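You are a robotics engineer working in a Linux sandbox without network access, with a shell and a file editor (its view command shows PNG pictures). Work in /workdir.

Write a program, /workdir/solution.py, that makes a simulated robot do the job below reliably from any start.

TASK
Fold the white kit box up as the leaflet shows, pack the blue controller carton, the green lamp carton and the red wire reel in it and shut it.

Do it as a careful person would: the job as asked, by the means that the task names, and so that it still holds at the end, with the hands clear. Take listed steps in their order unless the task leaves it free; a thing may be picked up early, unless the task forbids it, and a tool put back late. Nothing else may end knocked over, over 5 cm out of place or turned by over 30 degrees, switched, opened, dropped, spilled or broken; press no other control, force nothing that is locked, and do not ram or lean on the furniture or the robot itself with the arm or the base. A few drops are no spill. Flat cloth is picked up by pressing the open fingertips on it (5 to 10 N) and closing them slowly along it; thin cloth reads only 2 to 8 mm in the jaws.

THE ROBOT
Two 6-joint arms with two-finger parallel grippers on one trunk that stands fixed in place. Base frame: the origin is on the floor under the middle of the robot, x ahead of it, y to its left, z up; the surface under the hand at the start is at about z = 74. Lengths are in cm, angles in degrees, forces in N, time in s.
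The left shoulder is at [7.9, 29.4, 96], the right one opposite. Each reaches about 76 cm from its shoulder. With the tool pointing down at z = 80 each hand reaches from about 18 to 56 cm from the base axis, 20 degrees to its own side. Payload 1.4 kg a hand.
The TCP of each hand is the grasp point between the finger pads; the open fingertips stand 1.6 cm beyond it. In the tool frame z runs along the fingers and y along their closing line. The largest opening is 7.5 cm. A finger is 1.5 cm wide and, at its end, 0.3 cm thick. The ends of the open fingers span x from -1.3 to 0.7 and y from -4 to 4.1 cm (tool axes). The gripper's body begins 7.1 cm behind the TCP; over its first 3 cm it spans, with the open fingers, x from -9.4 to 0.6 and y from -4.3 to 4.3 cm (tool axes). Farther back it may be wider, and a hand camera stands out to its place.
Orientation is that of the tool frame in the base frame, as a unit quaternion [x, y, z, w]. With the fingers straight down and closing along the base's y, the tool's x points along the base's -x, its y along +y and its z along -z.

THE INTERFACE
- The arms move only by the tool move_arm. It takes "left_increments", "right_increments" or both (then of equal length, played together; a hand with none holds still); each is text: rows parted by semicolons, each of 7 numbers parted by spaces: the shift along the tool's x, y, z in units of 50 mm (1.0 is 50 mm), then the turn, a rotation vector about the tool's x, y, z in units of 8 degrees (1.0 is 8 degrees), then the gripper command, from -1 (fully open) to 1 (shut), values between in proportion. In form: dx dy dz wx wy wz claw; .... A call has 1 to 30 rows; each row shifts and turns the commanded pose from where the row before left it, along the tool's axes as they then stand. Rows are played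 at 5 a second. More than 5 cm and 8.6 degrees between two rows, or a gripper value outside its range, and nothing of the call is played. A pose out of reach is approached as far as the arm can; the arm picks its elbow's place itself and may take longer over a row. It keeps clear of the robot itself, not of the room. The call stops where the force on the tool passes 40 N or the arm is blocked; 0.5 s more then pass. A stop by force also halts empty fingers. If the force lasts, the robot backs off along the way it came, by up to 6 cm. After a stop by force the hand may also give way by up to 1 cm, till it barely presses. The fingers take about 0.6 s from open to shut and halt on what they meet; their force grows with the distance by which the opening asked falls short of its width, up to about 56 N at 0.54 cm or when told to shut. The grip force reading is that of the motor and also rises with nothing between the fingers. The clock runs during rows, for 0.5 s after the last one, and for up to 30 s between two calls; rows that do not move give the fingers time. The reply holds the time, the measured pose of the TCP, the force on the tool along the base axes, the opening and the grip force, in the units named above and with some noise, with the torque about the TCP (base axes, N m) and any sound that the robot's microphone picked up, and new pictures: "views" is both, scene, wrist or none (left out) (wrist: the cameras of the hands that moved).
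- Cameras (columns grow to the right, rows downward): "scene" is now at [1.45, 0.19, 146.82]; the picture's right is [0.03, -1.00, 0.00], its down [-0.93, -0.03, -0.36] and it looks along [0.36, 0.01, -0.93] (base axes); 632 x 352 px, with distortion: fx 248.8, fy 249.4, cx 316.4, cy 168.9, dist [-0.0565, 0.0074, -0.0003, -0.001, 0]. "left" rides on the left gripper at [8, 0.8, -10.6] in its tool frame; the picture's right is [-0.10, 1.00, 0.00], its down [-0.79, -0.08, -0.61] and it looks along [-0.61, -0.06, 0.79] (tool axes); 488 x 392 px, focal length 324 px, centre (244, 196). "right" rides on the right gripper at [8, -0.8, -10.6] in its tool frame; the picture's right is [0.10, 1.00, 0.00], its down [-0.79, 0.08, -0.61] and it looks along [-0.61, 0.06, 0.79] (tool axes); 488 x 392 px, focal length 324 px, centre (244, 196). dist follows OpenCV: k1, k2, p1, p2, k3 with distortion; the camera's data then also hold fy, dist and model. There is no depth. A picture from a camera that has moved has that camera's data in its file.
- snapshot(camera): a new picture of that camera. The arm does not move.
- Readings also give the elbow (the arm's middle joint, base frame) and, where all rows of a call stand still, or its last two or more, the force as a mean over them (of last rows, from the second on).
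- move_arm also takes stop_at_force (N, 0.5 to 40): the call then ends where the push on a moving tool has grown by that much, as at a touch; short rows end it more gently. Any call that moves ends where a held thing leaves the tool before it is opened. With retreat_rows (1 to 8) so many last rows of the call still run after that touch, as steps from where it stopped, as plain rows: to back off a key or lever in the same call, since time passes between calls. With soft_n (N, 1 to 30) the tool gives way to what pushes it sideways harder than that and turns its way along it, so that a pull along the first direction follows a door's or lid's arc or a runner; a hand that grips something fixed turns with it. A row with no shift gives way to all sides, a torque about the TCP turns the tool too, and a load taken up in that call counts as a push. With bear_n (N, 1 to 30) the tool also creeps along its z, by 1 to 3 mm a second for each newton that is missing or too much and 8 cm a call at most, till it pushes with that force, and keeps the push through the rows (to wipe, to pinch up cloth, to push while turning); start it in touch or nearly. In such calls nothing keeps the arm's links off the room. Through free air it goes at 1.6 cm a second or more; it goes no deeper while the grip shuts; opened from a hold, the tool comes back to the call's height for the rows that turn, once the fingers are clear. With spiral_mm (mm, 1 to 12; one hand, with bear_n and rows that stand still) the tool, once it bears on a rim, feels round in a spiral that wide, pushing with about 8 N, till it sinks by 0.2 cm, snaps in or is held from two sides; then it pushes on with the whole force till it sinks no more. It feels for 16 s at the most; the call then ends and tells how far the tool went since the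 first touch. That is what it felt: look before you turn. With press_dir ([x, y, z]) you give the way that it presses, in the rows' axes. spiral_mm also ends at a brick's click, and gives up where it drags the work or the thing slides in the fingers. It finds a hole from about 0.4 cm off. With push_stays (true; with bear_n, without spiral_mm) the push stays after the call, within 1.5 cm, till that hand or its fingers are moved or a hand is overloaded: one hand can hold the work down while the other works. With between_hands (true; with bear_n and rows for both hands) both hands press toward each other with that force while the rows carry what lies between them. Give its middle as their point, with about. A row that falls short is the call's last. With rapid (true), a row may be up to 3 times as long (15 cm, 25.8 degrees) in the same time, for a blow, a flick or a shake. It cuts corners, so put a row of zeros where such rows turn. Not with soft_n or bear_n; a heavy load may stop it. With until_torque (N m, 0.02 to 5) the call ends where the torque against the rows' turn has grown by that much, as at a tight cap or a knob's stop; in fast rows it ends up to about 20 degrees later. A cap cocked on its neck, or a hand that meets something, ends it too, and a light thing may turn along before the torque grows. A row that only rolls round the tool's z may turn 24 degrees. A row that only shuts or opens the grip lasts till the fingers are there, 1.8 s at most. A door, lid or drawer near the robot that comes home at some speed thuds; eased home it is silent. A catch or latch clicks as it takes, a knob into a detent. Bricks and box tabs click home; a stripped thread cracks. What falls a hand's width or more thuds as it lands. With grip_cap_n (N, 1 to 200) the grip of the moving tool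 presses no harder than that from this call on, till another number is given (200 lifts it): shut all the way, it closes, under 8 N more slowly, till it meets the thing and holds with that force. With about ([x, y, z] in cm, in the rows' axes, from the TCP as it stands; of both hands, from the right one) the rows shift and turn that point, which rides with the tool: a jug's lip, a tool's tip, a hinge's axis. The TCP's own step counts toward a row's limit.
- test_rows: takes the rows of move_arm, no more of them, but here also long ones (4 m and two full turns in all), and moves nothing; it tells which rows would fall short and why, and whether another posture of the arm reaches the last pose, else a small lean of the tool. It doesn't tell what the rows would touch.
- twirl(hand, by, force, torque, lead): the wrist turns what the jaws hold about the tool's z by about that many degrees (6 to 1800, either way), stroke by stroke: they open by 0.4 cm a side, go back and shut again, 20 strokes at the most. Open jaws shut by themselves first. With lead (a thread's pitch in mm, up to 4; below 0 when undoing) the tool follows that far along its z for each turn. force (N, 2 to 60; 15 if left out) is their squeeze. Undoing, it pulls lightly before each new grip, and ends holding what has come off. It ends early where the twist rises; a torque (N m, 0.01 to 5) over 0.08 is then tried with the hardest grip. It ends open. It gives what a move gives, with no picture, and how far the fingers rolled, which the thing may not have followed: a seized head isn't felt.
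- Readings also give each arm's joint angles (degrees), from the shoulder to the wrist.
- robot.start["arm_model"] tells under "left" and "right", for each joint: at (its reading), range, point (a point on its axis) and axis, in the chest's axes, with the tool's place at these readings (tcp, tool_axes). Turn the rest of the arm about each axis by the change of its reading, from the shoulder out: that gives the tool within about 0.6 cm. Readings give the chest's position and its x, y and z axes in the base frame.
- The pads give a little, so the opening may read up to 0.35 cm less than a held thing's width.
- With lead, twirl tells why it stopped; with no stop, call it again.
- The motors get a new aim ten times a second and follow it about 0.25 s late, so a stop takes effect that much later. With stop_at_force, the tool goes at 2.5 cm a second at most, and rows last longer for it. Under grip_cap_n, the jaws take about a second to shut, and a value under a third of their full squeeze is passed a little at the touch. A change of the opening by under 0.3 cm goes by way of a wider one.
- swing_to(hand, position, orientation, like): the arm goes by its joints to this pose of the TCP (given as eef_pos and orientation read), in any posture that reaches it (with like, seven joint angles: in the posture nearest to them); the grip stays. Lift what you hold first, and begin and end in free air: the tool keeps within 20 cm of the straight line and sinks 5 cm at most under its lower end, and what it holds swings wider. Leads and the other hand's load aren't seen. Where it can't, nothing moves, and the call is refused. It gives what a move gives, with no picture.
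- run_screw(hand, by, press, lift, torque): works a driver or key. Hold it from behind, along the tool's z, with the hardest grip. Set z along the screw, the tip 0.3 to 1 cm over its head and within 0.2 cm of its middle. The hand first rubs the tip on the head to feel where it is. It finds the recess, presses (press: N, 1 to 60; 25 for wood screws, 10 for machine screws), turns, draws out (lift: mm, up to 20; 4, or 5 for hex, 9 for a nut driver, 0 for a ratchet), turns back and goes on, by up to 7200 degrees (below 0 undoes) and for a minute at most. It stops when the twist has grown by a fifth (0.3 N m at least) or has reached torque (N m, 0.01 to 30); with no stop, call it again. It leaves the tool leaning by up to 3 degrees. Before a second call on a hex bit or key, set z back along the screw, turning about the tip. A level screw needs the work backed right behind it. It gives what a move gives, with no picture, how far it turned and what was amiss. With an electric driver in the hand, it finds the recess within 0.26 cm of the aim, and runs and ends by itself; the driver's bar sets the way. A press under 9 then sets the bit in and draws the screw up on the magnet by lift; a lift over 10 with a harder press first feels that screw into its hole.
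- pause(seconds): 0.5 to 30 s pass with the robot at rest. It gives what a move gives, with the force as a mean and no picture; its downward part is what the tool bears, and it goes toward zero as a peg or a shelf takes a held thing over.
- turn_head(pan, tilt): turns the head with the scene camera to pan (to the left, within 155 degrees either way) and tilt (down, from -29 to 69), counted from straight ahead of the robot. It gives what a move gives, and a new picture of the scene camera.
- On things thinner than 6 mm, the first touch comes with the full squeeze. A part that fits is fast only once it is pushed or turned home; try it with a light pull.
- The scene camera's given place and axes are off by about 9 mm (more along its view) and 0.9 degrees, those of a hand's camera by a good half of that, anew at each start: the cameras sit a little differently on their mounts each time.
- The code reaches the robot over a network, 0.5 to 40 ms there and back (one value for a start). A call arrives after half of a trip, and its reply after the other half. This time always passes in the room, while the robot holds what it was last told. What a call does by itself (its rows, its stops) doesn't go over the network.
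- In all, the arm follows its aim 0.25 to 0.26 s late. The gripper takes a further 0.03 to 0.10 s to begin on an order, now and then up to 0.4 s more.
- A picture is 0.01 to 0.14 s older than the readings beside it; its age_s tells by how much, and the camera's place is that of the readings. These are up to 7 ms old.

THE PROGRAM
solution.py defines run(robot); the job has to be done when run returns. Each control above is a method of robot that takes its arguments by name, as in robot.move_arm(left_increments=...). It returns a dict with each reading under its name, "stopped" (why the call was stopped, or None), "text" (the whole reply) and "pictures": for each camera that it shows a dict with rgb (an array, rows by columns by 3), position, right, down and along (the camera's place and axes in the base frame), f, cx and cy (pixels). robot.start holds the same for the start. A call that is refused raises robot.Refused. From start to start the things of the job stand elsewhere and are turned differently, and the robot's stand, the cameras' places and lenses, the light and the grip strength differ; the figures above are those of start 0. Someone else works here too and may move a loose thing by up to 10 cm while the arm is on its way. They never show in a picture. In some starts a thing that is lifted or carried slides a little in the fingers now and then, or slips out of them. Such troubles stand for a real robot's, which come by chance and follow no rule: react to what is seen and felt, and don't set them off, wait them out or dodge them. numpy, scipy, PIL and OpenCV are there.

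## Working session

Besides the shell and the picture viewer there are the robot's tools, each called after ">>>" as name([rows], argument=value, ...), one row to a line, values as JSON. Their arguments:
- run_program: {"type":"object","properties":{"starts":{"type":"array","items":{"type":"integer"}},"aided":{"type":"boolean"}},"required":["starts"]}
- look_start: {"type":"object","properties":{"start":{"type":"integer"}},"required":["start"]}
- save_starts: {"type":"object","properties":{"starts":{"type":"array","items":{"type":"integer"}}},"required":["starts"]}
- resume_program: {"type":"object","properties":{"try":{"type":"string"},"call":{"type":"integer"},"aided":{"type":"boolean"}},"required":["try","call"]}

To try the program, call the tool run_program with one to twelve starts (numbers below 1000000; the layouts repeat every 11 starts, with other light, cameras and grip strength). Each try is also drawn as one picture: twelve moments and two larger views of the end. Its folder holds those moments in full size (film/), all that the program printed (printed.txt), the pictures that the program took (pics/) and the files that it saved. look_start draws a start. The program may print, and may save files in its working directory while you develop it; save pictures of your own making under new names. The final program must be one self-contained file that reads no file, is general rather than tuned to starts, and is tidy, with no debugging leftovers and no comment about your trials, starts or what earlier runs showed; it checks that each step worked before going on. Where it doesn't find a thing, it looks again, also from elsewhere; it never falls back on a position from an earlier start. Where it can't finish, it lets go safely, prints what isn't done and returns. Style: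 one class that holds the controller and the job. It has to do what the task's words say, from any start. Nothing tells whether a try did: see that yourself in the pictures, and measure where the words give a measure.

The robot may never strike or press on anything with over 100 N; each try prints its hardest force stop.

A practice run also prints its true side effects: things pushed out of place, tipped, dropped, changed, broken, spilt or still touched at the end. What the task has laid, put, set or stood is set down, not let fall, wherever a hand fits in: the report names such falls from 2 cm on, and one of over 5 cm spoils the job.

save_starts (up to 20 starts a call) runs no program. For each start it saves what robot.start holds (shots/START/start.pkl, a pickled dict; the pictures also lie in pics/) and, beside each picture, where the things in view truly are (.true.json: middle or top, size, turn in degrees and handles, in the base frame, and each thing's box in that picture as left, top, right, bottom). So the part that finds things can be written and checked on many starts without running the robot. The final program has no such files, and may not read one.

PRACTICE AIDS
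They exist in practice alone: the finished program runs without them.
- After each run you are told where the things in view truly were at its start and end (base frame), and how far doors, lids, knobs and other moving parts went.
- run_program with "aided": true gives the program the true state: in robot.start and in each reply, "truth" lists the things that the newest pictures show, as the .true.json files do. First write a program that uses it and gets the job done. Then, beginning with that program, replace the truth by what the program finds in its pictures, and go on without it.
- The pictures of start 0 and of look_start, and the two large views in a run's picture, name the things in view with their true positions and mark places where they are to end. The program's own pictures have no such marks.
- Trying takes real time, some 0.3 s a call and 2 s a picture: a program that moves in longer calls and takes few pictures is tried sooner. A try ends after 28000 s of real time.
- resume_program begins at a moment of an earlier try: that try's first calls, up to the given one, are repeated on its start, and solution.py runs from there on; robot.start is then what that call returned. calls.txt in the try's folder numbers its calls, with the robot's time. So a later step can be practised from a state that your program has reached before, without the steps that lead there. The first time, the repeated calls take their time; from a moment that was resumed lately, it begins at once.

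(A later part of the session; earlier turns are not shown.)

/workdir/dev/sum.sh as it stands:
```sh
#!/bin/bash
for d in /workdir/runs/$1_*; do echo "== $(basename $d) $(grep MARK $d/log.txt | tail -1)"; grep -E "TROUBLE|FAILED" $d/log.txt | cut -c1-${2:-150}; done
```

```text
truly, at the start (base frame, cm): white kit box middle [33.1, 9.7, 74.1], turned -116.0 degrees; blue controller carton middle [40.9, 30.3, 74.9], turned -129.0 degrees; white kit box inside top [33.2, 9.6, 74.3], turned -116.0 degrees; green lamp carton middle [27.9, -28.6, 74.9], turned 153.0 degrees; red wire reel middle [37.9, -25.2, 74.9], turned -120.0 degrees; white kit box right back ear middle [36.4, -4.4, 74.1], turned to 0.0 degrees (shut 90.0, open 0.0); white kit box right side middle [28.2, -0.4, 74.1], turned to -0.0 degrees (shut 90.0, open 0.0); white kit box front wall middle [24.8, 13.8, 74.1], turned to -0.0 degrees (shut 90.0, open 0.0); white kit box right lid wing middle [45.0, -7.3, 74.1], turned to 0.0 degrees (shut 90.0, open 0.0); white kit box left side middle [38.0, 19.8, 74.1], turned to -0.0 degrees (shut 90.0, open 0.0); white kit box wall top middle [22.2, 15.0, 74.1], turned to -0.0 degrees (shut 90.0, open 0.0); white kit box left front ear middle [29.7, 23.8, 74.1], turned to -0.0 degrees (shut 90.0, open 0.0); white kit box inner wall middle [19.6, 16.3, 74.1], turned to -0.0 degrees (shut 90.0, open 0.0); white kit box back wall middle [41.4, 5.7, 74.1], turned to -0.0 degrees (shut 90.0, open 0.0); white kit box left back ear middle [46.2, 15.8, 74.1], turned to 0.0 degrees (shut 90.0, open 0.0); white kit box right front ear middle [19.8, 3.7, 74.1], turned to -0.0 degrees (shut 90.0, open 0.0)
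truly, at the end (base frame, cm): white kit box middle [36.9, 2.6, 74.1], turned 180.0 degrees; blue controller carton middle [40.6, 2.0, 75.2], turned 90.0 degrees; white kit box inside top [36.9, 2.4, 74.3], turned 180.0 degrees; green lamp carton middle [33.8, 4.6, 75.2], turned -180.0 degrees; red wire reel middle [33.3, 0.2, 75.2], turned -27.0 degrees; white kit box wall top middle [36.9, 8.9, 79.3], turned to 86.2 degrees (shut 90.0, open 0.0); white kit box front wall middle [36.9, 9.3, 76.7], turned to 89.4 degrees (shut 90.0, open 0.0); white kit box inner wall middle [36.9, 8.5, 76.8], turned to 93.0 degrees (shut 90.0, open 0.0); white kit box lid flap middle [36.9, 8.1, 76.6], turned to 84.9 degrees (shut 90.0, open 0.0); white kit box back wall middle [36.8, -4.2, 76.7], turned to 87.7 degrees (shut 90.0, open 0.0); white kit box right back ear middle [31.0, -3.7, 76.7], turned to 89.5 degrees (shut 90.0, open 0.0); white kit box lid middle [36.9, 1.9, 79.0], turned to 94.9 degrees (shut 90.0, open 0.0); white kit box right side middle [28.2, 2.6, 76.7], turned to 89.9 degrees (shut 90.0, open 0.0); white kit box right lid wing middle [28.7, 2.1, 77.1], turned to 90.8 degrees (shut 90.0, open 0.0); white kit box left back ear middle [42.6, -3.8, 76.7], turned to 89.5 degrees (shut 90.0, open 0.0); white kit box left side middle [45.5, 2.5, 76.7], turned to 89.7 degrees (shut 90.0, open 0.0)
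truly, parts that move: white kit box right back ear turns from 90 (shut) to 0 (open) degrees: 0 at the start, -46.7 to 159 on the way, 89.5 at the end; white kit box right side turns from 90 (shut) to 0 (open) degrees: -0 at the start, -0 to 151.6 on the way, 89.9 at the end; white kit box front wall turns from 90 (shut) to 0 (open) degrees: -0 at the start, -0.3 to 90.8 on the way, 89.4 at the end; white kit box right lid wing turns from 90 (shut) to 0 (open) degrees: 0 at the start, 0 to 159.8 on the way, 90.8 at the end; white kit box left side turns from 90 (shut) to 0 (open) degrees: -0 at the start, -0 to 152.7 on the way, 89.7 at the end; white kit box wall top turns from 90 (shut) to 0 (open) degrees: -0 at the start, -1 to 93.4 on the way, 86.2 at the end; white kit box left front ear turns from 90 (shut) to 0 (open) degrees: -0 at the start, -50.6 to 153.5 on the way, 89.6 at the end; white kit box inner wall turns from 90 (shut) to 0 (open) degrees: -0 at the start, -0 to 109.3 on the way, 93 at the end

start 57: the program ran to its end; ended at 1556 s after 1025 calls; force stops 0; side effects: none; picture: runs/081_start57/film.png
truly, at the start (base frame, cm): white kit box middle [37.2, 7.1, 74.1], turned -94.0 degrees; blue controller carton middle [22.4, 28.5, 74.9], turned -149.0 degrees; white kit box inside top [37.4, 7.1, 74.3], turned -94.0 degrees; green lamp carton middle [21.4, -28.6, 74.9], turned -104.0 degrees; red wire reel middle [54.5, -27.0, 74.9], turned -81.0 degrees; white kit box front wall middle [28.0, 7.7, 74.1], turned to -0.0 degrees (shut 90.0, open 0.0); white kit box wall top middle [25.1, 7.8, 74.1], turned to -0.0 degrees (shut 90.0, open 0.0); white kit box inner wall middle [22.3, 8.0, 74.1], turned to -0.0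 degrees (shut 90.0, open 0.0); white kit box left front ear middle [28.7, 18.8, 74.1], turned to -0.0 degrees (shut 90.0, open 0.0); white kit box left side middle [37.9, 18.3, 74.1], turned to -0.0 degrees (shut 90.0, open 0.0); white kit box right front ear middle [27.3, -3.5, 74.1], turned to -0.0 degrees (shut 90.0, open 0.0); white kit box right side middle [36.5, -4.1, 74.1], turned to -0.0 degrees (shut 90.0, open 0.0); white kit box back wall middle [46.4, 6.5, 74.1], turned to -0.0 degrees (shut 90.0, open 0.0); white kit box left back ear middle [47.1, 17.7, 74.1], turned to 0.0 degrees (shut 90.0, open 0.0); white kit box right back ear middle [45.7, -4.7, 74.1], turned to 0.0 degrees (shut 90.0, open 0.0); white kit box lid middle [55.1, 6.0, 74.1], turned to -0.0 degrees (shut 90.0, open 0.0)
truly, at the end (base frame, cm): white kit box middle [35.5, 1.8, 74.1], turned 179.0 degrees; blue controller carton middle [39.4, 1.3, 75.2], turned 90.0 degrees; white kit box inside top [35.5, 1.6, 74.3], turned 179.0 degrees; green lamp carton middle [18.7, -35.3, 74.9], turned -94.0 degrees; red wire reel middle [28.4, -37.7, 74.9], turned -170.0 degrees; white kit box lid flap middle [35.2, -23.3, 76.0], turned to 60.4 degrees (shut 90.0, open 0.0); white kit box right lid wing middle [27.2, -16.3, 76.0], turned to 92.0 degrees (shut 90.0, open 0.0); white kit box lid middle [35.3, -16.1, 74.2], turned to 0.0 degrees (shut 90.0, open 0.0); white kit box left lid wing middle [43.3, -16.5, 76.0], turned to 96.4 degrees (shut 90.0, open 0.0); white kit box wall top middle [35.6, 8.1, 79.3], turned to 83.3 degrees (shut 90.0, open 0.0); white kit box front wall middle [35.6, 8.5, 76.7], turned to 89.5 degrees (shut 90.0, open 0.0); white kit box inner wall middle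 [35.6, 7.8, 76.8], turned to 95.9 degrees (shut 90.0, open 0.0); white kit box back wall middle [35.4, -7.4, 74.1], turned to 0.0 degrees (shut 90.0, open 0.0); white kit box left back ear middle [41.3, -4.8, 76.7], turned to 85.8 degrees (shut 90.0, open 0.0); white kit box right side middle [26.8, 1.9, 76.7], turned to 88.9 degrees (shut 90.0, open 0.0); white kit box left side middle [44.2, 1.7, 76.7], turned to 90.1 degrees (shut 90.0, open 0.0)
truly, parts that move: white kit box front wall turns from 90 (shut) to 0 (open) degrees: -0 at the start, -0.8 to 90.7 on the way, 89.5 at the end; white kit box wall top turns from 90 (shut) to 0 (open) degrees: -0 at the start, -1.1 to 92.4 on the way, 83.3 at the end; white kit box inner wall turns from 90 (shut) to 0 (open) degrees: -0 at the start, -0.1 to 107.9 on the way, 95.9 at the end; white kit box left front ear turns from 90 (shut) to 0 (open) degrees: -0 at the start, -44.9 to 155.8 on the way, 89.6 at the end; white kit box left side turns from 90 (shut) to 0 (open) degrees: -0 at the start, -0 to 151.1 on the way, 90.1 at the end; white kit box right front ear turns from 90 (shut) to 0 (open) degrees: -0 at the start, -60.2 to 158.7 on the way, 89.6 at the end; white kit box right side turns from 90 (shut) to 0 (open) degrees: -0 at the start, -0 to 155.4 on the way, 88.9 at the end; white kit box back wall turns from 90 (shut) to 0 (open) degrees: -0 at the start, -2.1 to 1 on the way, 0 at the end
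FAILED a hand was stopped on its way: out of reach

start 58: the program ran to its end; ended at 1593 s after 1021 calls; force stops 1, the hardest at 40 N; side effects: none; picture: runs/081_start58/film.png
truly, at the start (base frame, cm): white kit box middle [40.3, 4.3, 74.1], turned -65.0 degrees; blue controller carton middle [36.7, 26.3, 74.9], turned -105.0 degrees; white kit box inside top [40.5, 4.4, 74.3], turned -65.0 degrees; green lamp carton middle [39.8, -20.7, 74.9], turned -94.0 degrees; red wire reel middle [55.1, -15.4, 74.9], turned -40.0 degrees; white kit box left side middle [35.6, 14.5, 74.1], turned to -0.0 degrees (shut 90.0, open 0.0); white kit box right front ear middle [36.6, -9.7, 74.1], turned to -0.0 degrees (shut 90.0, open 0.0); white kit box left back ear middle [44.0, 18.3, 74.1], turned to 0.0 degrees (shut 90.0, open 0.0); white kit box inner wall middle [26.8, -1.9, 74.1], turned to -0.0 degrees (shut 90.0, open 0.0); white kit box left front ear middle [27.2, 10.6, 74.1], turned to -0.0 degrees (shut 90.0, open 0.0); white kit box wall top middle [29.3, -0.7, 74.1], turned to -0.0 degrees (shut 90.0, open 0.0); white kit box front wall middle [32.0, 0.5, 74.1], turned to -0.0 degrees (shut 90.0, open 0.0); white kit box right side middle [45.0, -5.8, 74.1], turned to -0.0 degrees (shut 90.0, open 0.0); white kit box back wall middle [48.7, 8.2, 74.1], turned to -0.0 degrees (shut 90.0, open 0.0); white kit box left lid wing middle [52.7, 21.1, 74.1], turned to 0.0 degrees (shut 90.0, open 0.0); white kit box lid middle [56.6, 11.8, 74.1], turned to -0.0 degrees (shut 90.0, open 0.0)
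truly, at the end (base frame, cm): white kit box middle [35.8, 2.9, 74.1], turned -177.0 degrees; blue controller carton middle [39.5, 2.7, 75.2], turned 93.0 degrees; white kit box inside top [35.8, 2.8, 74.3], turned -177.0 degrees; green lamp carton middle [32.2, 4.8, 75.2], turned -177.0 degrees; red wire reel middle [32.4, -0.2, 75.2], turned 141.0 degrees; white kit box wall top middle [35.5, 9.3, 79.3], turned to 86.0 degrees (shut 90.0, open 0.0); white kit box front wall middle [35.5, 9.6, 76.7], turned to 89.4 degrees (shut 90.0, open 0.0); white kit box inner wall middle [35.5, 8.9, 76.8], turned to 93.2 degrees (shut 90.0, open 0.0); white kit box lid flap middle [35.5, 8.4, 76.6], turned to 85.0 degrees (shut 90.0, open 0.0); white kit box right back ear middle [30.3, -3.7, 76.7], turned to 89.5 degrees (shut 90.0, open 0.0); white kit box back wall middle [36.1, -3.8, 76.7], turned to 87.7 degrees (shut 90.0, open 0.0); white kit box lid middle [35.8, 2.2, 79.0], turned to 94.7 degrees (shut 90.0, open 0.0); white kit box right side middle [27.1, 2.5, 76.7], turned to 89.7 degrees (shut 90.0, open 0.0); white kit box left back ear middle [41.9, -3.2, 76.7], turned to 89.5 degrees (shut 90.0, open 0.0); white kit box right lid wing middle [27.7, 2.1, 77.1], turned to 94.3 degrees (shut 90.0, open 0.0); white kit box left side middle [44.4, 3.3, 76.7], turned to 89.7 degrees (shut 90.0, open 0.0)
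truly, parts that move: white kit box left side turns from 90 (shut) to 0 (open) degrees: -0 at the start, -0 to 157.1 on the way, 89.7 at the end; white kit box right front ear turns from 90 (shut) to 0 (open) degrees: -0 at the start, -52.7 to 159.6 on the way, 89.6 at the end; white kit box left back ear turns from 90 (shut) to 0 (open) degrees: 0 at the start, -65.2 to 155.5 on the way, 89.5 at the end; white kit box inner wall turns from 90 (shut) to 0 (open) degrees: -0 at the start, -0 to 111 on the way, 93.2 at the end; white kit box left front ear turns from 90 (shut) to 0 (open) degrees: -0 at the start, -65.2 to 152.8 on the way, 89.6 at the end; white kit box wall top turns from 90 (shut) to 0 (open) degrees: -0 at the start, -1.3 to 97.2 on the way, 86 at the end; white kit box front wall turns from 90 (shut) to 0 (open) degrees: -0 at the start, -0.6 to 90.6 on the way, 89.4 at the end; white kit box right side turns from 90 (shut) to 0 (open) degrees: -0 at the start, -0 to 153.3 on the way, 89.7 at the end

start 59: the program ran to its end; ended at 1525 s after 960 calls; force stops 0; side effects: none; picture: runs/081_start59/film.png
truly, at the start (base frame, cm): white kit box middle [42.6, 12.9, 74.1], turned -117.0 degrees; blue controller carton middle [47.0, 43.5, 74.9], turned 15.0 degrees; white kit box inside top [42.7, 12.8, 74.3], turned -117.0 degrees; green lamp carton middle [42.5, -18.2, 74.9], turned -95.0 degrees; red wire reel middle [56.6, -14.8, 74.9], turned 71.0 degrees; white kit box left front ear middle [39.4, 27.1, 74.1], turned to -0.0 degrees (shut 90.0, open 0.0); white kit box wall top middle [31.8, 18.4, 74.1], turned to -0.0 degrees (shut 90.0, open 0.0); white kit box front wall middle [34.3, 17.1, 74.1],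 turned to -0.0 degrees (shut 90.0, open 0.0); white kit box inner wall middle [29.2, 19.7, 74.1], turned to -0.0 degrees (shut 90.0, open 0.0); white kit box right side middle [37.5, 2.9, 74.1], turned to -0.0 degrees (shut 90.0, open 0.0); white kit box left side middle [47.6, 22.9, 74.1], turned to -0.0 degrees (shut 90.0, open 0.0); white kit box right front ear middle [29.2, 7.1, 74.1], turned to -0.0 degrees (shut 90.0, open 0.0); white kit box right back ear middle [45.7, -1.2, 74.1], turned to 0.0 degrees (shut 90.0, open 0.0); white kit box left back ear middle [55.8, 18.7, 74.1], turned to 0.0 degrees (shut 90.0, open 0.0); white kit box right lid wing middle [54.2, -4.3, 74.1], turned to 0.0 degrees (shut 90.0, open 0.0); white kit box back wall middle [50.8, 8.7, 74.1], turned to -0.0 degrees (shut 90.0, open 0.0)
truly, at the end (base frame, cm): white kit box middle [35.2, 2.7, 74.1], turned -179.0 degrees; blue controller carton middle [39.0, 2.3, 75.2], turned -89.0 degrees; white kit box inside top [35.2, 2.5, 74.3], turned -179.0 degrees; green lamp carton middle [32.3, 4.8, 75.2], turned -180.0 degrees; red wire reel middle [32.0, 0.2, 75.2], turned -98.0 degrees; white kit box wall top middle [35.2, 9.0, 79.3], turned to 86.0 degrees (shut 90.0, open 0.0); white kit box front wall middle [35.2, 9.4, 76.7], turned to 89.5 degrees (shut 90.0, open 0.0); white kit box inner wall middle [35.2, 8.6, 76.8], turned to 93.2 degrees (shut 90.0, open 0.0); white kit box lid flap middle [35.2, 8.2, 76.6], turned to 85.1 degrees (shut 90.0, open 0.0); white kit box back wall middle [35.3, -4.1, 76.7], turned to 87.7 degrees (shut 90.0, open 0.0); white kit box right back ear middle [29.5, -3.7, 76.7], turned to 89.5 degrees (shut 90.0, open 0.0); white kit box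 lid middle [35.3, 2.0, 79.0], turned to 94.6 degrees (shut 90.0, open 0.0); white kit box right side middle [26.6, 2.6, 76.7], turned to 89.7 degrees (shut 90.0, open 0.0); white kit box left back ear middle [41.1, -3.6, 76.7], turned to 89.5 degrees (shut 90.0, open 0.0); white kit box left side middle [43.9, 2.8, 76.7], turned to 90.4 degrees (shut 90.0, open 0.0); white kit box left lid wing middle [43.3, 2.3, 77.1], turned to 95.0 degrees (shut 90.0, open 0.0)
truly, parts that move: white kit box left front ear turns from 90 (shut) to 0 (open) degrees: -0 at the start, -51.8 to 153.9 on the way, 89.6 at the end; white kit box wall top turns from 90 (shut) to 0 (open) degrees: -0 at the start, -0.3 to 97.5 on the way, 86 at the end; white kit box front wall turns from 90 (shut) to 0 (open) degrees: -0 at the start, -0.9 to 90.6 on the way, 89.5 at the end; white kit box inner wall turns from 90 (shut) to 0 (open) degrees: -0 at the start, -0 to 108.7 on the way, 93.2 at the end; white kit box right side turns from 90 (shut) to 0 (open) degrees: -0 at the start, -0 to 151.8 on the way, 89.7 at the end; white kit box left side turns from 90 (shut) to 0 (open) degrees: -0 at the start, -0 to 152.9 on the way, 90.4 at the end; white kit box right front ear turns from 90 (shut) to 0 (open) degrees: -0 at the start, -47.4 to 159.1 on the way, 89.6 at the end; white kit box right back ear turns from 90 (shut) to 0 (open) degrees: 0 at the start, -47.3 to 159.3 on the way, 89.5 at the end
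```

```bash
cd /workdir && dev/sum.sh 081 170
```

```text
== 081_start48 593 MARK 6 fold the double front wall clock 968.0 real 1161
290 TROUBLE the right hand cannot reach [ 36.1 -10.3  77.2] ['fold_side', 'fold_up', 'pinch', 'move', 'plan']
771 TROUBLE the flap does not stay up ['fold_flap', 'fold_up']
1001 TROUBLE the flap does not stay up ['fold_flap', 'fold_up']
1228 TROUBLE the flap does not stay up ['fold_flap', 'fold_up']
1469 TROUBLE the flap does not stay up ['fold_flap', 'fold_up']
1694 TROUBLE the flap does not stay up ['fold_flap', 'fold_up']
1931 TROUBLE the flap does not stay up ['fold_flap', 'fold_up']
2156 TROUBLE the flap does not stay up ['fold_flap', 'fold_up']
2161 FAILED Trouble('the flap does not stay up') [('persist', 591), ('logged', 56), ('fold_flap', 1607), ('fold_up', 1399)]
== 081_start49 924 MARK 13 shut the lid clock 1484.5 real 1683
== 081_start50 919 MARK 13 shut the lid clock 1495.8 real 1743
== 081_start51 1023 MARK 13 shut the lid clock 1630.9 real 1846
871 TROUBLE a hand was stopped on its way: stopped in row 15 (left hand): the held thing left the tool; the commanded pose is now the measured one ['pack', 'travel']
== 081_start52 956 MARK 13 shut the lid clock 1522.2 real 1741
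68 TROUBLE the red wire reel is not between the fingers ['clear_table', 'park', 'pick']
== 081_start53 916 MARK 13 shut the lid clock 1497.5 real 1700
767 TROUBLE the left hand was stopped: stopped in row 1 (left hand): the force on the tool changed by as much as was asked; the commanded pose now lies on the row's line,
== 081_start54 957 MARK 13 shut the lid clock 1526.3 real 1755
== 081_start55 961 MARK 13 shut the lid clock 1573.5 real 1769
== 081_start56 1018 MARK 13 shut the lid clock 1638.1 real 1852
883 TROUBLE something is in the way of the item ['pack', 'release']
912 TROUBLE something is in the way of the item ['pack', 'release']
== 081_start57 887 MARK 10 pack the blue controller carton clock 1363.6 real 1539
58 TROUBLE the right hand finds nothing to press on ['clear_table', 'park', 'pick', 'draw_in', 'press']
897 TROUBLE a hand was stopped on its way: out of reach ['pack', 'pick', 'draw_in', 'travel']
919 TROUBLE a hand was stopped on its way: out of reach ['pack', 'pick', 'draw_in', 'travel']
941 TROUBLE a hand was stopped on its way: out of reach ['pack', 'pick', 'draw_in', 'travel']
963 TROUBLE a hand was stopped on its way: out of reach ['pack', 'pick', 'draw_in', 'travel']
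985 TROUBLE a hand was stopped on its way: out of reach ['pack', 'pick', 'draw_in', 'travel']
999 TROUBLE a hand was stopped on its way: out of reach ['pack', 'pick', 'draw_in', 'travel']
1021 TROUBLE a hand was stopped on its way: out of reach ['pack', 'pick', 'draw_in', 'travel']
1025 FAILED Trouble('a hand was stopped on its way: out of reach') [('pack', 1637), ('pick', 1098), ('draw_in', 1081), ('travel', 548)]
== 081_start58 1021 MARK 13 shut the lid clock 1592.8 real 1798
== 081_start59 960 MARK 13 shut the lid clock 1525.2 real 1742
```

```bash
cd /workdir && cat src/e_fold.py
```

```text
    def carry_path(self, goal):
        """The hand and the poses that take the box, held by an upright side, farthest toward goal."""
        change = vec(*(goal - self.box)[:2], wrap(goal[2] - self.box[2]))
        sides = [side for side in HANDS if self.bend[side + ' side'] > 70]
        best = 0, None, None
        for lean, hand, side, way in product((0, 15, -15, 25, -25), HANDS, sides, (1, -1)):
            path = []
            for part in np.linspace(0, 1, 11):
                x, y, yaw = self.box + part * change
                axes, spot = turn(Z, yaw), vec(-8.65 * SIDE[side], 1.5 * way - 0.05 * lean, 2.7)
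                path.append((vec(x, y, TABLE) + axes @ spot, tool(way * axes[:, 1], axes[:, 1], lean)))
            count = self.reachable(hand, path, 3)
            if count > best[0]:
                count = min(count, self.reachable(hand, [(p + 6 * Z, R) for p, R in path], 3))
                best = max(best, (count, hand, path[:count]), key=lambda option: option[0])
            if best[0] == len(path):
                break
        if best[0] < 2:
            raise Trouble('the box is out of reach')
        return best[1], best[2], self.box + change * (best[0] - 1) / 10

    def carry(self, goal):
        """Take the box by a side and draw it over the table toward a pose."""
        hand, path, _ = self.carry_path(goal)
        self.approach(hand, path[0][0] + 5.5 * Z, path[0][1], 4)
        again, path, end = self.carry_path(goal)
        if again != hand:
            return self.retire(hand)
        self.travel({hand: (path[0][0] + 3.6 * Z, path[0][1], 4)}, height=6)
        self.go(hand, path[0], stop_at_force=12)
        self.grip(hand, 0, 20)
        self.go(hand, *path, step=1.5, angle=5, wait=2, holding=True)
        self.box = end
        self.grip(hand, 3)
        self.go(hand, (path[-1][0] + 4 * Z, path[-1][1]), step=1.5)
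        self.retire(hand)
        self.look(moved=1.5)

    def station(self, goal, slack=2.0):
        """Have the box at this pose, with the items out of its way."""
        self.look()
        for _ in range(12):
            if norm((goal - self.box)[:2]) < slack and abs(wrap(goal[2] - self.box[2])) < 3 * slack:
                return
            self.clear_table()
            upright = max(self.bend['left side'], self.bend['right side']) > 70
            (self.carry if upright else self.line_up)(goal)
        raise Trouble('the box cannot be brought into place')

    # ---------------------------------------------------------------- folding

    def approach(self, hand, p, R, opening, height=9):
        """Hover at a pose over the box and make sure from there that it still is where it was."""
        self.travel({hand: (p, R, opening)}, height, grip_cap_n=200)
        self.check_place(hand)

    def check_place(self, hand):
        before = self.box
        self.look(hand)
        if norm((self.box - before)[:2]) > 1.5 or abs(wrap(self.box[2] - before[2])) > 6:
            raise Trouble('the box has moved')

    def hold(self, hand, spot, force, lean, sideways=0.0):
        """Hold the box down at a spot of its frame with the shut fingers."""
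        R = tool(-X, SIDE[hand] * Y, lean)
        self.approach(hand, self.at(*spot[:2], max(7, spot[2] + 4)) - 2 * R[:, 2], R, 0)
        p = self.at(*spot)
        p += self.settle(hand, p + 1.2 * Z, R) * [1, 1, 0]
        asked = self.press(hand, p, R, force)
        if np.any(sideways):
            self.go(hand, self.pushing(hand, p, R, sideways - asked * Z), step=0.4)

    def lift_off(self, hand):
        """Take a hand that has been holding the box down off it and aside."""
        p, R = self.pose(hand)
        self.go(hand, (p + Z, R), step=0.5)
        self.go(hand, (p + 4 * Z - 3 * R[:, 2], R), step=2)
        self.retire(hand)

    def crease(self, name):
        """Where a panel lying on the table is hinged, its way out, and the way along for the camera."""
        out = self.way(PANELS[name][2])
        along = np.cross(Z, out)
        return self.at(*FOLDS[name].hinge, CARD / 2), out, along if along[0] < 0 else -along

    def steer(self, goals, slack, axes=X + Y + Z, limit=35):
        """Bring each hand to its goal (p, R, force), making up for the arm's give along these axes."""
        goals = {hand: (p + FLEX * force * axes, R, force) for hand, (p, R, force) in goals.items()}
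        for _ in range(4):
            paths = {hand: [self.pushing(hand, p + self.lead[hand], R, force)]
                     for hand, (p, R, force) in goals.items()}
            if not self.move(paths, step=0.7, angle=4):
                raise Trouble(f'a push was stopped: {self.read["stopped"] or "out of reach"}')
            misses = {hand: (p - self.pose(hand)[0]) * axes for hand, (p, _, _) in goals.items()}
            for hand, miss in misses.items():
                self.lead[hand] = self.lead[hand] + 0.8 * miss * min(1, 2 / norm(miss))
                if norm(self.lead[hand]) > 6 or (norm(miss) > slack and norm(self.force(hand)) > limit):
                    raise Trouble(f'the {hand} hand is held back')
            if max(map(norm, misses.values())) < slack:
                return

    def follow(self, hand, *steps):
        """Push along a path of (p, R, force)."""
        for step in steps:
            self.steer({hand: step}, 0.7, X + Y)

    def pinch(self, hand, name):
        """Break a crease: one fingertip presses beside it while the other lifts the panel's edge."""
        length = FOLDS[name].length
        wide = length + 1.5

        def astride(inner, width, lean):
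            return inner + width / 2 * raised(out, -lean), tool(along, out, lean)

        hinge, out, along = self.crease(name)
        self.approach(hand, *astride(hinge - 0.7 * out + 7 * Z, wide, 0), wide)
        hinge, out, along = self.crease(name)
        lean = 3.0
        hinge = hinge + CARD / 2 * Z
        hinge += self.settle(hand, *astride(hinge - 0.7 * out + 1.3 * Z, wide, lean)) * [1, 1, 0]
        inner = hinge - 0.7 * out
        push = -self.press(hand, *astride(inner, wide, lean), 24, inner) * Z
        for _ in range(3):
            torque = 100 * np.cross(Z, out) @ self.read[hand + '_torque']
            balance = torque / (self.force(hand)[2] * wide / 2)  # 1: all on the inner tip, -1: the outer
            if 0.2 < balance < 0.85:
                break
            lean += np.clip(2 * (balance - 0.5), -2, 1.2)
            self.go(hand, self.pushing(hand, *astride(inner, wide, lean), push, inner))
        self.go(hand, self.pushing(hand, *astride(inner, length + 0.6, lean), push, inner))
        holding = self.play({hand: [(self.q[hand], 0)]}, wait=3, holding=True, grip_cap_n=17)
        while (holding and lean > -33 and self.width(hand) > length - 1.5
               and self.solve(hand, *astride(hinge + 0.9 * Z, wide, lean - 4.4)) is not None):
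            self.bend[name] = max(self.bend[name], rest_after(9 - lean))
            lean -= 4.4
            width = self.width(hand)
            inner = hinge - max(0, width + 0.15 - length) * out
            holding = self.move({hand: [self.pushing(hand, *astride(inner, width, lean), push, inner)]},
                                angle=1.5, holding=True)
        self.call('pause', seconds=2)
        width = min(wide, self.width(hand) + 0.9)
        self.move({hand: [(*astride(hinge + 0.6 * Z, width, lean), width),
                          (*astride(hinge - 0.4 * out + 0.9 * Z, wide, lean), wide)]}, step=0.5, wait=2)
        self.go(hand, (hinge + length / 2 * out + 7 * Z, tool(along)))
        self.look(hand, moved=1)

    def slip_under(self, hand, name, depth):
        """Slide the shut fingers along the table under a panel's raised edge."""
        hinge, out, along = self.crease(name)
        R, start = tool(along, out, 42), hinge + (FOLDS[name].length + 1.5) * out + 0.3 * Z
        self.travel({hand: (start + 1.5 * Z, R, 0)}, height=8)
        fix = self.settle(hand, start, R)
        self.go(hand, (start + fix[2] * Z - (1.5 + depth) * out, R), step=0.7)

    def overbend(self, hand, name, peak):
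        """Push a panel round its crease to the peak angle and let it spring back."""
        hinge, out, along = self.crease(name)
        length, rest = FOLDS[name].length, self.bend[name]

        def arc(angle):
            radius = np.interp(angle, [30, 80], [length - 1.1, 1.3 + 0.4 * length])
            normal = raised(out, angle + 90)
            R = tool(along, out, np.interp(angle, [0, 40, 70, 130], [42, 38, 25, 10]))
            p = hinge + radius * raised(out, angle) - 0.3 * normal * (angle > 45)
            return p, R, CREASE_MOMENT / radius * normal * (angle > rest)

        self.working = {name: (0, 112), **{ear: (-51, 4) for ear in CREASES if PANELS[ear][0] == name}}
        self.slip_under(hand, name, 0.9)
        first = max(65, rest + 15)
        self.go(hand, *[self.pushing(hand, *arc(angle)) for angle in np.arange(20, first, 10)], step=0.7)
        self.follow(hand, *[arc(angle) for angle in np.linspace(first, peak, int((peak - first) / 20) + 2)])
        self.call('pause', seconds=3)
        self.bend[name] = rest_after(peak - 10)
        back = min(70, self.bend[name] - 5)
        R = arc(back)[1]
        self.go(hand, *[arc(angle)[:2] for angle in np.linspace(peak, back, 6)],
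                (hinge + 4 * out + 4 * Z, R), step=0.9, angle=5)
        self.go(hand, (hinge + 4 * out + 9 * Z, tool(along, out, 15)))

    def fold_up(self, hand, name):
        """Fold a panel up from the table so that it stays at its angle."""
        fold, holder = FOLDS[name], OTHER[hand]
        peak = fold.peak
        for attempt in range(8):
            if self.bend[name] >= fold.enough:
                return self.retire(hand)
            if self.bend[name] < (13 if attempt < 3 else 10):
                self.pinch(hand, name)
                continue
            self.retire(hand)
            self.hold(holder, (*fold.hold, CARD), 26, 26)
            self.overbend(hand, name, peak)
            self.lift_off(holder)
            self.look(hand, moved=1)
            if self.bend[name] > 40:
                peak = min(175, peak + max(0, fold.enough + 3 - self.bend[name]) / 0.667)
        raise Trouble(f'the {name} does not stay up')

    def fold_side(self, hand):
        self.station(self.facing_away(), 4)
        self.fold_up(hand, hand + ' side')

    def turn_ear(self, hand, name, peak):
        """Take an ear from above and swing it inward round its upright crease."""
        _, crease, out, outline = PANELS[name]

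        def held(angle, way):
            axes, origin = (part[NAMES.index(name)] for part in panel_frames(self.box, {**self.bend, name: angle}))
            spot = np.sign(outline[0][0]) * 11.4 * X + crease + (3.3 if way < 0 else 4.6) * out
            return origin + axes @ spot, tool(way * axes @ out)

        angles = np.linspace(self.bend[name], peak, 18)
        count, way = max((self.reachable(hand, [held(angle, way) for angle in angles]), -way) for way in (1, -1))
        way = -way
        if count < 6:
            raise Trouble(f'the {name} is out of reach')
        p, R = held(angles[0], way)
        self.travel({hand: (p + 4.5 * Z, R, 3.5)}, height=8)
        self.go(hand, (p + self.settle(hand, p + 3 * Z, R), R), stop_at_force=12)
        self.grip(hand, 0, 45)
        self.working[name] = -51, 115
        if self.width(hand) < 0.1:
            raise Trouble(f'the {name} is not between the fingers')
        self.go(hand, *[held(angle, way) for angle in angles[:count]], holding=True)
        self.call('pause', seconds=1.5)
        self.bend[name] = rest_after(angles[count - 1] - 3)
        self.working[name] = self.bend[name] - 24, self.bend[name] + 19
        self.go(hand, *[held(angle, way) for angle in np.linspace(angles[count - 1], self.bend[name], 6)])
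        self.grip(hand, 2.2)
        p, R = self.aim(hand)
        self.go(hand, (p + 3 * Z, R), (p + 6 * Z, R), (p + 7 * Z + 7 * self.way(out), R), step=1.5)
        self.look(hand)

    def fold_ears(self, end):
        """Fold in the two ears at one end while the other hand holds the other end down."""
        self.working = self.working or {f'{side} {end} ear': (-51, 10) for side in HANDS}
        self.station(LID_TO_RIGHT, 3)
        hand, spot = ('left', (0, 11, CARD)) if end == 'front' else ('right', (0, -11, CARD))
        self.hold(OTHER[hand], spot, 22, 30)
        for name in self.working:
            peak = 160
            for _ in range(4):
                if self.bend[name] < 84:
                    self.turn_ear(hand, name, peak)
                    peak += 4 * (self.bend[name] > 70)
            if self.bend[name] < 81:
                raise Trouble(f'the {name} does not stay in')
        self.retire(hand)
        self.lift_off(OTHER[hand])
```

```bash
cd /workdir && cat dev/lg.py; python3 dev/lg.py 081_start48 593 780 FL | grep -v hardest | cut -c1-170 | head -150
```

```text
"""lg.py RUN_startS from to [keys] : log lines with only the named creases"""
import sys,re
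run,a,b=sys.argv[1],int(sys.argv[2]),int(sys.argv[3]); keys=sys.argv[4].split(',') if len(sys.argv)>4 else []
for l in open('/workdir/runs/%s/log.txt'%run):
    n=l.split(' ',1)[0]
    if n.isdigit() and a<=int(n)<=b:
        l=re.sub(r' ?\b(LS|RS|LF|LB|RF|RB|FW|WT|IW|BW|LID|LW|RW|FL)=-?\d+(\(-?\d+\))?',lambda m:m.group(0) if m.group(1) in keys else '',l.rstrip())
        l=re.sub(r'\[ +','[',re.sub(r' +',' ',l)).replace(' t0','').replace('. ]',']').replace('. ',' ')
        print(l[:170])
593 MARK 6 fold the double front wall clock 968.0 real 1161
594 look 0.93 box [36.9 0.5 -180.1] err [-0 0 -0.1]
595 approach/travel r[0.6 26.7 8.6] F[0 0 2] w5.8 B36.9,0.5,180
598 look r 0.94 box [36.9 0.5 -180.2] err [0 -0 -0.2]
599 pinch/settle r[0.3 27.2 2.9] F[1 0 2] w5.8 B36.9,0.5,180
600 pinch/settle r[0.2 26.9 2.2] F[3 1 0] w5.8 B36.9,0.5,180
601 pinch/press r[0.2 26.9 1.6] F[1 -1 1] w5.8 B36.9,0.5,180
602 pinch/press r[0.1 27.3 0.4] F[1 0 1] w5.8 B36.9,0.5,180
603 pinch/press r[0 27.7 0.1] F[0 0 17] w5.8 B36.9,0.5,180
604 pinch/press r[0.1 27.7 -0] F[-2 -1 23] w5.8 B36.9,0.5,180
605 fold_up/pinch r[0.1 27.8 -0.1] F[-2 -2 22] w5.8 B36.9,0.5,180
606 fold_up/pinch r[0.1 27.8 -0.1] F[-1 -2 24] w5.8 B36.9,0.5,180
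607 fold_up/pinch r[0.1 27.8 -0.2] F[-1 -1 26] w5.8 B36.9,0.5,180
608 fold_up/pinch r[0.2 27.6 -0.2] F[-4 2 23] w5.7 B36.9,0.5,180
609 fold_up/pinch r[0.1 26.8 -0.3] F[-2 -1 23] w3.6 B37.0,0.4,180
610 fold_up/pinch r[0 26.2 -0.1] F[-3 -5 22] w2.2 B37.0,0.4,180
611 fold_up/pinch r[0 26.1 -0.2] F[-2 -4 22] w0.0 B37.0,0.2,180
612 fold_up/pinch r[0 27 2.2] F[-3 -1 -2] w5.6 B37.0,0.2,180
613 fold_up/pinch r[-0.7 26.1 8.2] F[0 0 -1] w5.6 B37.0,0.2,180
616 look r 0.93 box [37 0.2 -180.3] err [-0 -0 -0.3]
617 approach/travel r[0.2 26.6 8.6] F[-1 0 1] w5.6 B37.0,0.2,180
620 look r 0.92 box [37 0.2 -180.5] err [0 -0 -0.5]
621 pinch/settle r[0.2 27.2 3] F[0 0 0] w5.6 B37.0,0.2,180
622 pinch/settle r[0.1 26.9 2.3] F[0 0 2] w5.6 B37.0,0.2,180
623 pinch/press r[0.2 27 1.6] F[0 0 1] w5.6 B37.0,0.2,180
624 pinch/press r[0 27.3 0.5] F[0 0 2] w5.6 B37.0,0.2,180
625 pinch/press r[0.1 27.8 0.1] F[-3 0 19] w5.6 B37.0,0.2,180
626 pinch/press r[0.3 27.7 -0] F[1 -1 24] w5.6 B37.0,0.2,180
627 fold_up/pinch r[0.2 27.8 -0] F[0 -1 23] w5.6 B37.0,0.2,180
628 fold_up/pinch r[0.3 27.8 -0.1] F[-2 -2 24] w5.7 B37.0,0.2,180
629 fold_up/pinch r[0.3 27.9 -0.2] F[-3 -2 23] w5.7 B37.0,0.2,180
630 fold_up/pinch r[0.3 27.6 -0.2] F[-2 3 26] w5.6 B37.0,0.2,180
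631 fold_up/pinch r[0.2 26.8 -0.2] F[-1 -1 23] w3.4 B37.0,0.1,180
632 fold_up/pinch r[0.2 26.3 -0.1] F[-2 -4 16] w2.3 B37.1,0.1,179
633 fold_up/pinch r[0.2 26.1 -0.1] F[-2 -4 18] w0.0 B37.1,-0.1,179
634 fold_up/pinch r[-0 26.9 2.3] F[-3 0 -2] w5.8 B37.1,-0.1,179
635 fold_up/pinch r[-0.4 26 8.3] F[0 1 -2] w5.8 B37.1,-0.1,179
638 look r 0.91 box [37.1 -0.1 -180.6] err [-0 0 0.4]
639 approach/travel r[0.3 26.6 8.6] F[0 0 1] w5.8 B37.1,-0.1,179
642 look r 0.91 box [37.1 -0.1 -180.7] err [0 -0 0.3]
643 pinch/settle r[0.4 27.1 3] F[0 0 1] w5.8 B37.1,-0.1,179
644 pinch/settle r[0.2 26.9 2.3] F[3 1 2] w5.8 B37.1,-0.1,179
645 pinch/press r[0.2 26.9 1.7] F[-1 0 1] w5.8 B37.1,-0.1,179
646 pinch/press r[-0.1 27.3 0.6] F[1 0 1] w5.8 B37.1,-0.1,179
647 pinch/press r[0 27.7 0] F[1 -1 17] w5.8 B37.1,-0.1,179
648 pinch/press r[0.1 27.7 -0] F[-2 -1 24] w5.7 B37.1,-0.1,179
649 fold_up/pinch r[0.1 27.7 -0.1] F[-2 -2 24] w5.8 B37.1,-0.1,179
650 fold_up/pinch r[0.2 27.8 -0.2] F[-2 -2 23] w5.8 B37.1,-0.1,179
651 fold_up/pinch r[0.2 27.8 -0.2] F[-3 -2 24] w5.8 B37.1,-0.1,179
652 fold_up/pinch r[0.1 27.5 -0.2] F[-1 2 26] w5.7 B37.1,-0.1,179
653 fold_up/pinch r[-0 26.8 -0.2] F[-1 -3 23] w3.6 B37.1,-0.2,179
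654 fold_up/pinch r[-0 26.2 -0.1] F[0 -5 20] w2.2 B37.2,-0.3,179
655 fold_up/pinch r[-0.1 26.2 -0.1] F[0 -5 21] w0.0 B37.2,-0.5,179
656 fold_up/pinch r[-0.1 27.1 2.3] F[-2 0 -2] w5.6 B37.2,-0.5,179
657 fold_up/pinch r[-0.6 26.2 8.2] F[0 0 0] w5.6 B37.2,-0.5,179
660 look r 0.92 box [37.2 -0.5 -180.9] err [-0 0 0.1]
661 approach/travel r[0.3 26.5 8.6] F[0 -1 1] w5.6 B37.2,-0.5,179
664 look r 0.91 box [37.2 -0.5 -181] err [0 -0 0.]
665 pinch/settle r[0.1 27.1 3.1] F[0 -1 1] w5.6 B37.2,-0.5,179
666 pinch/settle r[0.1 26.8 2.3] F[0 1 1] w5.6 B37.2,-0.5,179
667 pinch/press r[0.2 26.9 1.7] F[-1 1 0] w5.6 B37.2,-0.5,179
668 pinch/press r[-0 27.4 0.6] F[0 -1 1] w5.6 B37.2,-0.5,179
669 pinch/press r[-0 27.8 0] F[0 0 16] w5.6 B37.2,-0.5,179
670 pinch/press r[0.1 27.8 -0] F[-2 0 26] w5.6 B37.2,-0.5,179
671 fold_up/pinch r[0.3 27.8 -0.1] F[-3 -2 23] w5.7 B37.2,-0.5,179
672 fold_up/pinch r[0.3 27.8 -0.2] F[-2 -1 26] w5.7 B37.2,-0.5,179
673 fold_up/pinch r[0.2 27.9 -0.2] F[-1 -2 25] w5.7 B37.2,-0.5,179
674 fold_up/pinch r[0.1 27.6 -0.2] F[-2 0 25] w5.6 B37.2,-0.5,179
675 fold_up/pinch r[0 26.9 -0.2] F[-2 -1 24] w3.5 B37.3,-0.6,179
676 fold_up/pinch r[-0 26.2 -0.1] F[-2 -5 20] w2.2 B37.3,-0.6,179
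677 fold_up/pinch r[-0 26 -0.1] F[-2 -3 19] w0.1 B37.3,-0.8,179
678 fold_up/pinch r[-0.1 27 2.3] F[-2 -1 -1] w5.8 B37.3,-0.8,179
679 fold_up/pinch r[-0.5 26.1 8.2] F[0 0 -1] w5.8 B37.3,-0.8,179
682 look r 0.90 box [37.3 -0.7 -181] err [-0 0.1 -0]
683 approach/travel r[0.1 26.5 8.7] F[0 0 1] w5.8 B37.3,-0.8,179
686 look r 0.88 box [37.3 -0.8 -181.1] err [-0 0 -0.1]
687 pinch/settle r[0.3 27.1 2.7] F[1 0 0] w5.8 B37.3,-0.8,179
688 pinch/settle r[0.1 26.8 2.1] F[2 1 2] w5.8 B37.3,-0.8,179
689 pinch/press r[0 26.8 1.5] F[1 0 1] w5.8 B37.3,-0.8,179
690 pinch/press r[-0.2 27.3 0.6] F[-1 1 1] w5.8 B37.3,-0.8,179
691 pinch/press r[-0 27.7 0] F[1 0 15] w5.8 B37.3,-0.8,179
692 pinch/press r[-0.1 27.7 -0] F[-1 0 25] w5.7 B37.3,-0.8,179
693 fold_up/pinch r[0 27.8 -0.1] F[-2 -2 26] w5.8 B37.3,-0.8,179
694 fold_up/pinch r[0.2 27.8 -0.2] F[-2 -1 26] w5.8 B37.3,-0.8,179
695 fold_up/pinch r[0.1 27.8 -0.2] F[-3 -1 24] w5.8 B37.3,-0.8,179
696 fold_up/pinch r[0 27.6 -0.2] F[-2 1 26] w5.7 B37.3,-0.8,179
697 fold_up/pinch r[-0 26.8 -0.3] F[-1 -2 25] w3.6 B37.3,-0.9,179
698 fold_up/pinch r[-0.1 26.4 -0.1] F[-1 -3 20] w2.5 B37.3,-1.0,179
699 fold_up/pinch r[-0.1 26 -0.1] F[-2 -5 19] w0.0 B37.4,-1.3,179
700 fold_up/pinch r[-0.2 27 2.3] F[-1 0 -1] w5.7 B37.4,-1.4,179
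701 fold_up/pinch r[-0.6 26.1 8] F[0 -1 -1] w5.7 B37.4,-1.4,179
704 look r 0.88 box [37.4 -1.3 -181.4] err [-0 0.1 -0.4]
705 approach/travel r[0.2 26.7 8.7] F[1 0 1] w5.7 B37.4,-1.4,179
708 look r 0.86 box [37.4 -1.4 -181.5] err [0 0 -0.5]
709 pinch/settle r[0.1 27.3 3] F[0 -1 1] w5.7 B37.4,-1.4,179
710 pinch/settle r[-0 26.9 2.3] F[0 -1 2] w5.7 B37.4,-1.4,179
711 pinch/press r[0.1 26.9 1.8] F[0 1 1] w5.7 B37.4,-1.4,179
712 pinch/press r[-0.1 27.4 0.7] F[0 0 2] w5.7 B37.4,-1.4,179
713 pinch/press r[-0 27.8 0.1] F[2 0 12] w5.7 B37.4,-1.4,179
714 pinch/press r[0.1 27.9 -0] F[-2 0 26] w5.7 B37.4,-1.4,179
715 pinch/press r[0 27.9 0] F[-1 -1 23] w5.7 B37.4,-1.4,179
716 fold_up/pinch r[0 27.9 -0] F[-2 -1 23] w5.7 B37.4,-1.4,179
717 fold_up/pinch r[0 27.9 -0.1] F[-3 -1 24] w5.7 B37.4,-1.4,179
718 fold_up/pinch r[0 27.9 -0.1] F[-2 -2 23] w5.7 B37.4,-1.4,179
719 fold_up/pinch r[0.1 27.7 -0.1] F[-3 0 24] w5.7 B37.4,-1.4,179
720 fold_up/pinch r[0 26.9 -0.2] F[-3 -2 21] w3.4 B37.4,-1.5,179
721 fold_up/pinch r[0 26.2 -0.1] F[1 -4 19] w1.8 B37.5,-1.6,178
722 fold_up/pinch r[-0.1 26 -0.1] F[-3 -5 20] w0.0 B37.5,-1.9,178
723 fold_up/pinch r[-0 27.1 2.4] F[-3 0 -2] w5.7 B37.5,-2.0,178
724 fold_up/pinch r[-0.6 26.2 8.4] F[0 0 -1] w5.7 B37.5,-2.0,178
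727 look r 0.79 box [37.5 -1.9 -181.8] err [0 0.1 0.2]
728 approach/travel r[0.1 26.7 8.8] F[1 0 0] w5.7 B37.5,-2.0,178
731 look r 0.82 box [37.5 -2 -182] err [0 0 0.]
732 pinch/settle r[0.2 27.1 3.2] F[0 0 0] w5.7 B37.5,-2.0,178
733 pinch/settle r[0.1 26.9 2.5] F[0 0 1] w5.7 B37.5,-2.0,178
734 pinch/press r[0 26.9 1.9] F[0 1 1] w5.7 B37.5,-2.0,178
735 pinch/press r[-0.2 27.4 0.8] F[1 0 2] w5.7 B37.5,-2.0,178
736 pinch/press r[-0.1 27.9 0.1] F[2 1 14] w5.7 B37.5,-2.0,178
737 pinch/press r[-0.1 27.9 0] F[0 -1 23] w5.7 B37.5,-2.0,178
738 fold_up/pinch r[-0 28 -0.] F[-2 -2 23] w5.7 B37.5,-2.0,178
739 fold_up/pinch r[-0.1 28 -0.1] F[-2 -1 22] w5.7 B37.5,-2.0,178
740 fold_up/pinch r[-0.1 28 -0.1] F[-2 -2 22] w5.7 B37.5,-2.0,178
741 fold_up/pinch r[-0.1 27.7 -0.1] F[-1 3 26] w5.6 B37.5,-2.0,178
742 fold_up/pinch r[-0.1 26.9 -0.2] F[-3 -2 22] w3.3 B37.6,-2.0,178
743 fold_up/pinch r[-0.1 26.2 -0.1] F[-2 -4 22] w1.8 B37.6,-2.1,178
744 fold_up/pinch r[-0.1 26 -0.2] F[-1 -5 22] w0.0 B37.6,-2.3,178
745 fold_up/pinch r[-0.1 27.1 2.4] F[-1 0 -1] w5.8 B37.6,-2.3,178
746 fold_up/pinch r[-0.6 26.3 8.3] F[-1 0 0] w5.8 B37.6,-2.3,178
749 look r 0.81 box [37.6 -2.3 -182.2] err [0 0 -0.2]
750 approach/travel r[0.2 26.7 8.8] F[1 -1 1] w5.8 B37.6,-2.3,178
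753 look r 0.84 box [37.6 -2.3 -182.3] err [0 -0 -0.3]
754 pinch/settle r[0.1 27.2 3.1] F[0 0 2] w5.8 B37.6,-2.3,178
755 pinch/settle r[0 26.9 2.4] F[0 0 0] w5.8 B37.6,-2.3,178
756 pinch/press r[0.1 26.9 1.8] F[0 0 1] w5.8 B37.6,-2.3,178
757 pinch/press r[-0.1 27.4 0.7] F[0 -1 1] w5.8 B37.6,-2.3,178
758 pinch/press r[-0 27.8 0] F[2 0 13] w5.7 B37.6,-2.3,178
759 pinch/press r[0 27.8 -0] F[-2 0 24] w5.7 B37.6,-2.3,178
760 fold_up/pinch r[0.1 28 -0] F[-3 -1 25] w5.8 B37.6,-2.3,178
761 fold_up/pinch r[-0.1 28 -0.1] F[0 -2 24] w5.8 B37.6,-2.3,178
762 fold_up/pinch r[0.1 28 -0.2] F[-2 -2 25] w5.8 B37.6,-2.3,178
763 fold_up/pinch r[0 27.8 -0.2] F[-1 1 25] w5.7 B37.6,-2.3,178
764 fold_up/pinch r[-0 26.9 -0.2] F[0 -2 22] w3.4 B37.7,-2.4,178
765 fold_up/pinch r[-0.1 26.3 -0.1] F[-2 -3 21] w2.0 B37.7,-2.5,178
766 fold_up/pinch r[-0.1 26.1 -0.1] F[-3 -6 21] w0.0 B37.7,-2.7,178
767 fold_up/pinch r[-0.1 27.1 2.4] F[-3 0 -2] w5.7 B37.7,-2.8,178
768 fold_up/pinch r[-0.4 26.2 8.6] F[-1 1 -1] w5.7 B37.7,-2.8,178
771 look r 0.81 box [37.7 -2.7 -182.6] err [0 0.1 -0.6]
771 TROUBLE the flap does not stay up ['fold_flap', 'fold_up']
771 <lambda> B37.7,-2.8,178
772 back_off/withdraw r[0.1 26.1 10.3] F[0 0 -1] w5.7 B37.7,-2.8,178
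```

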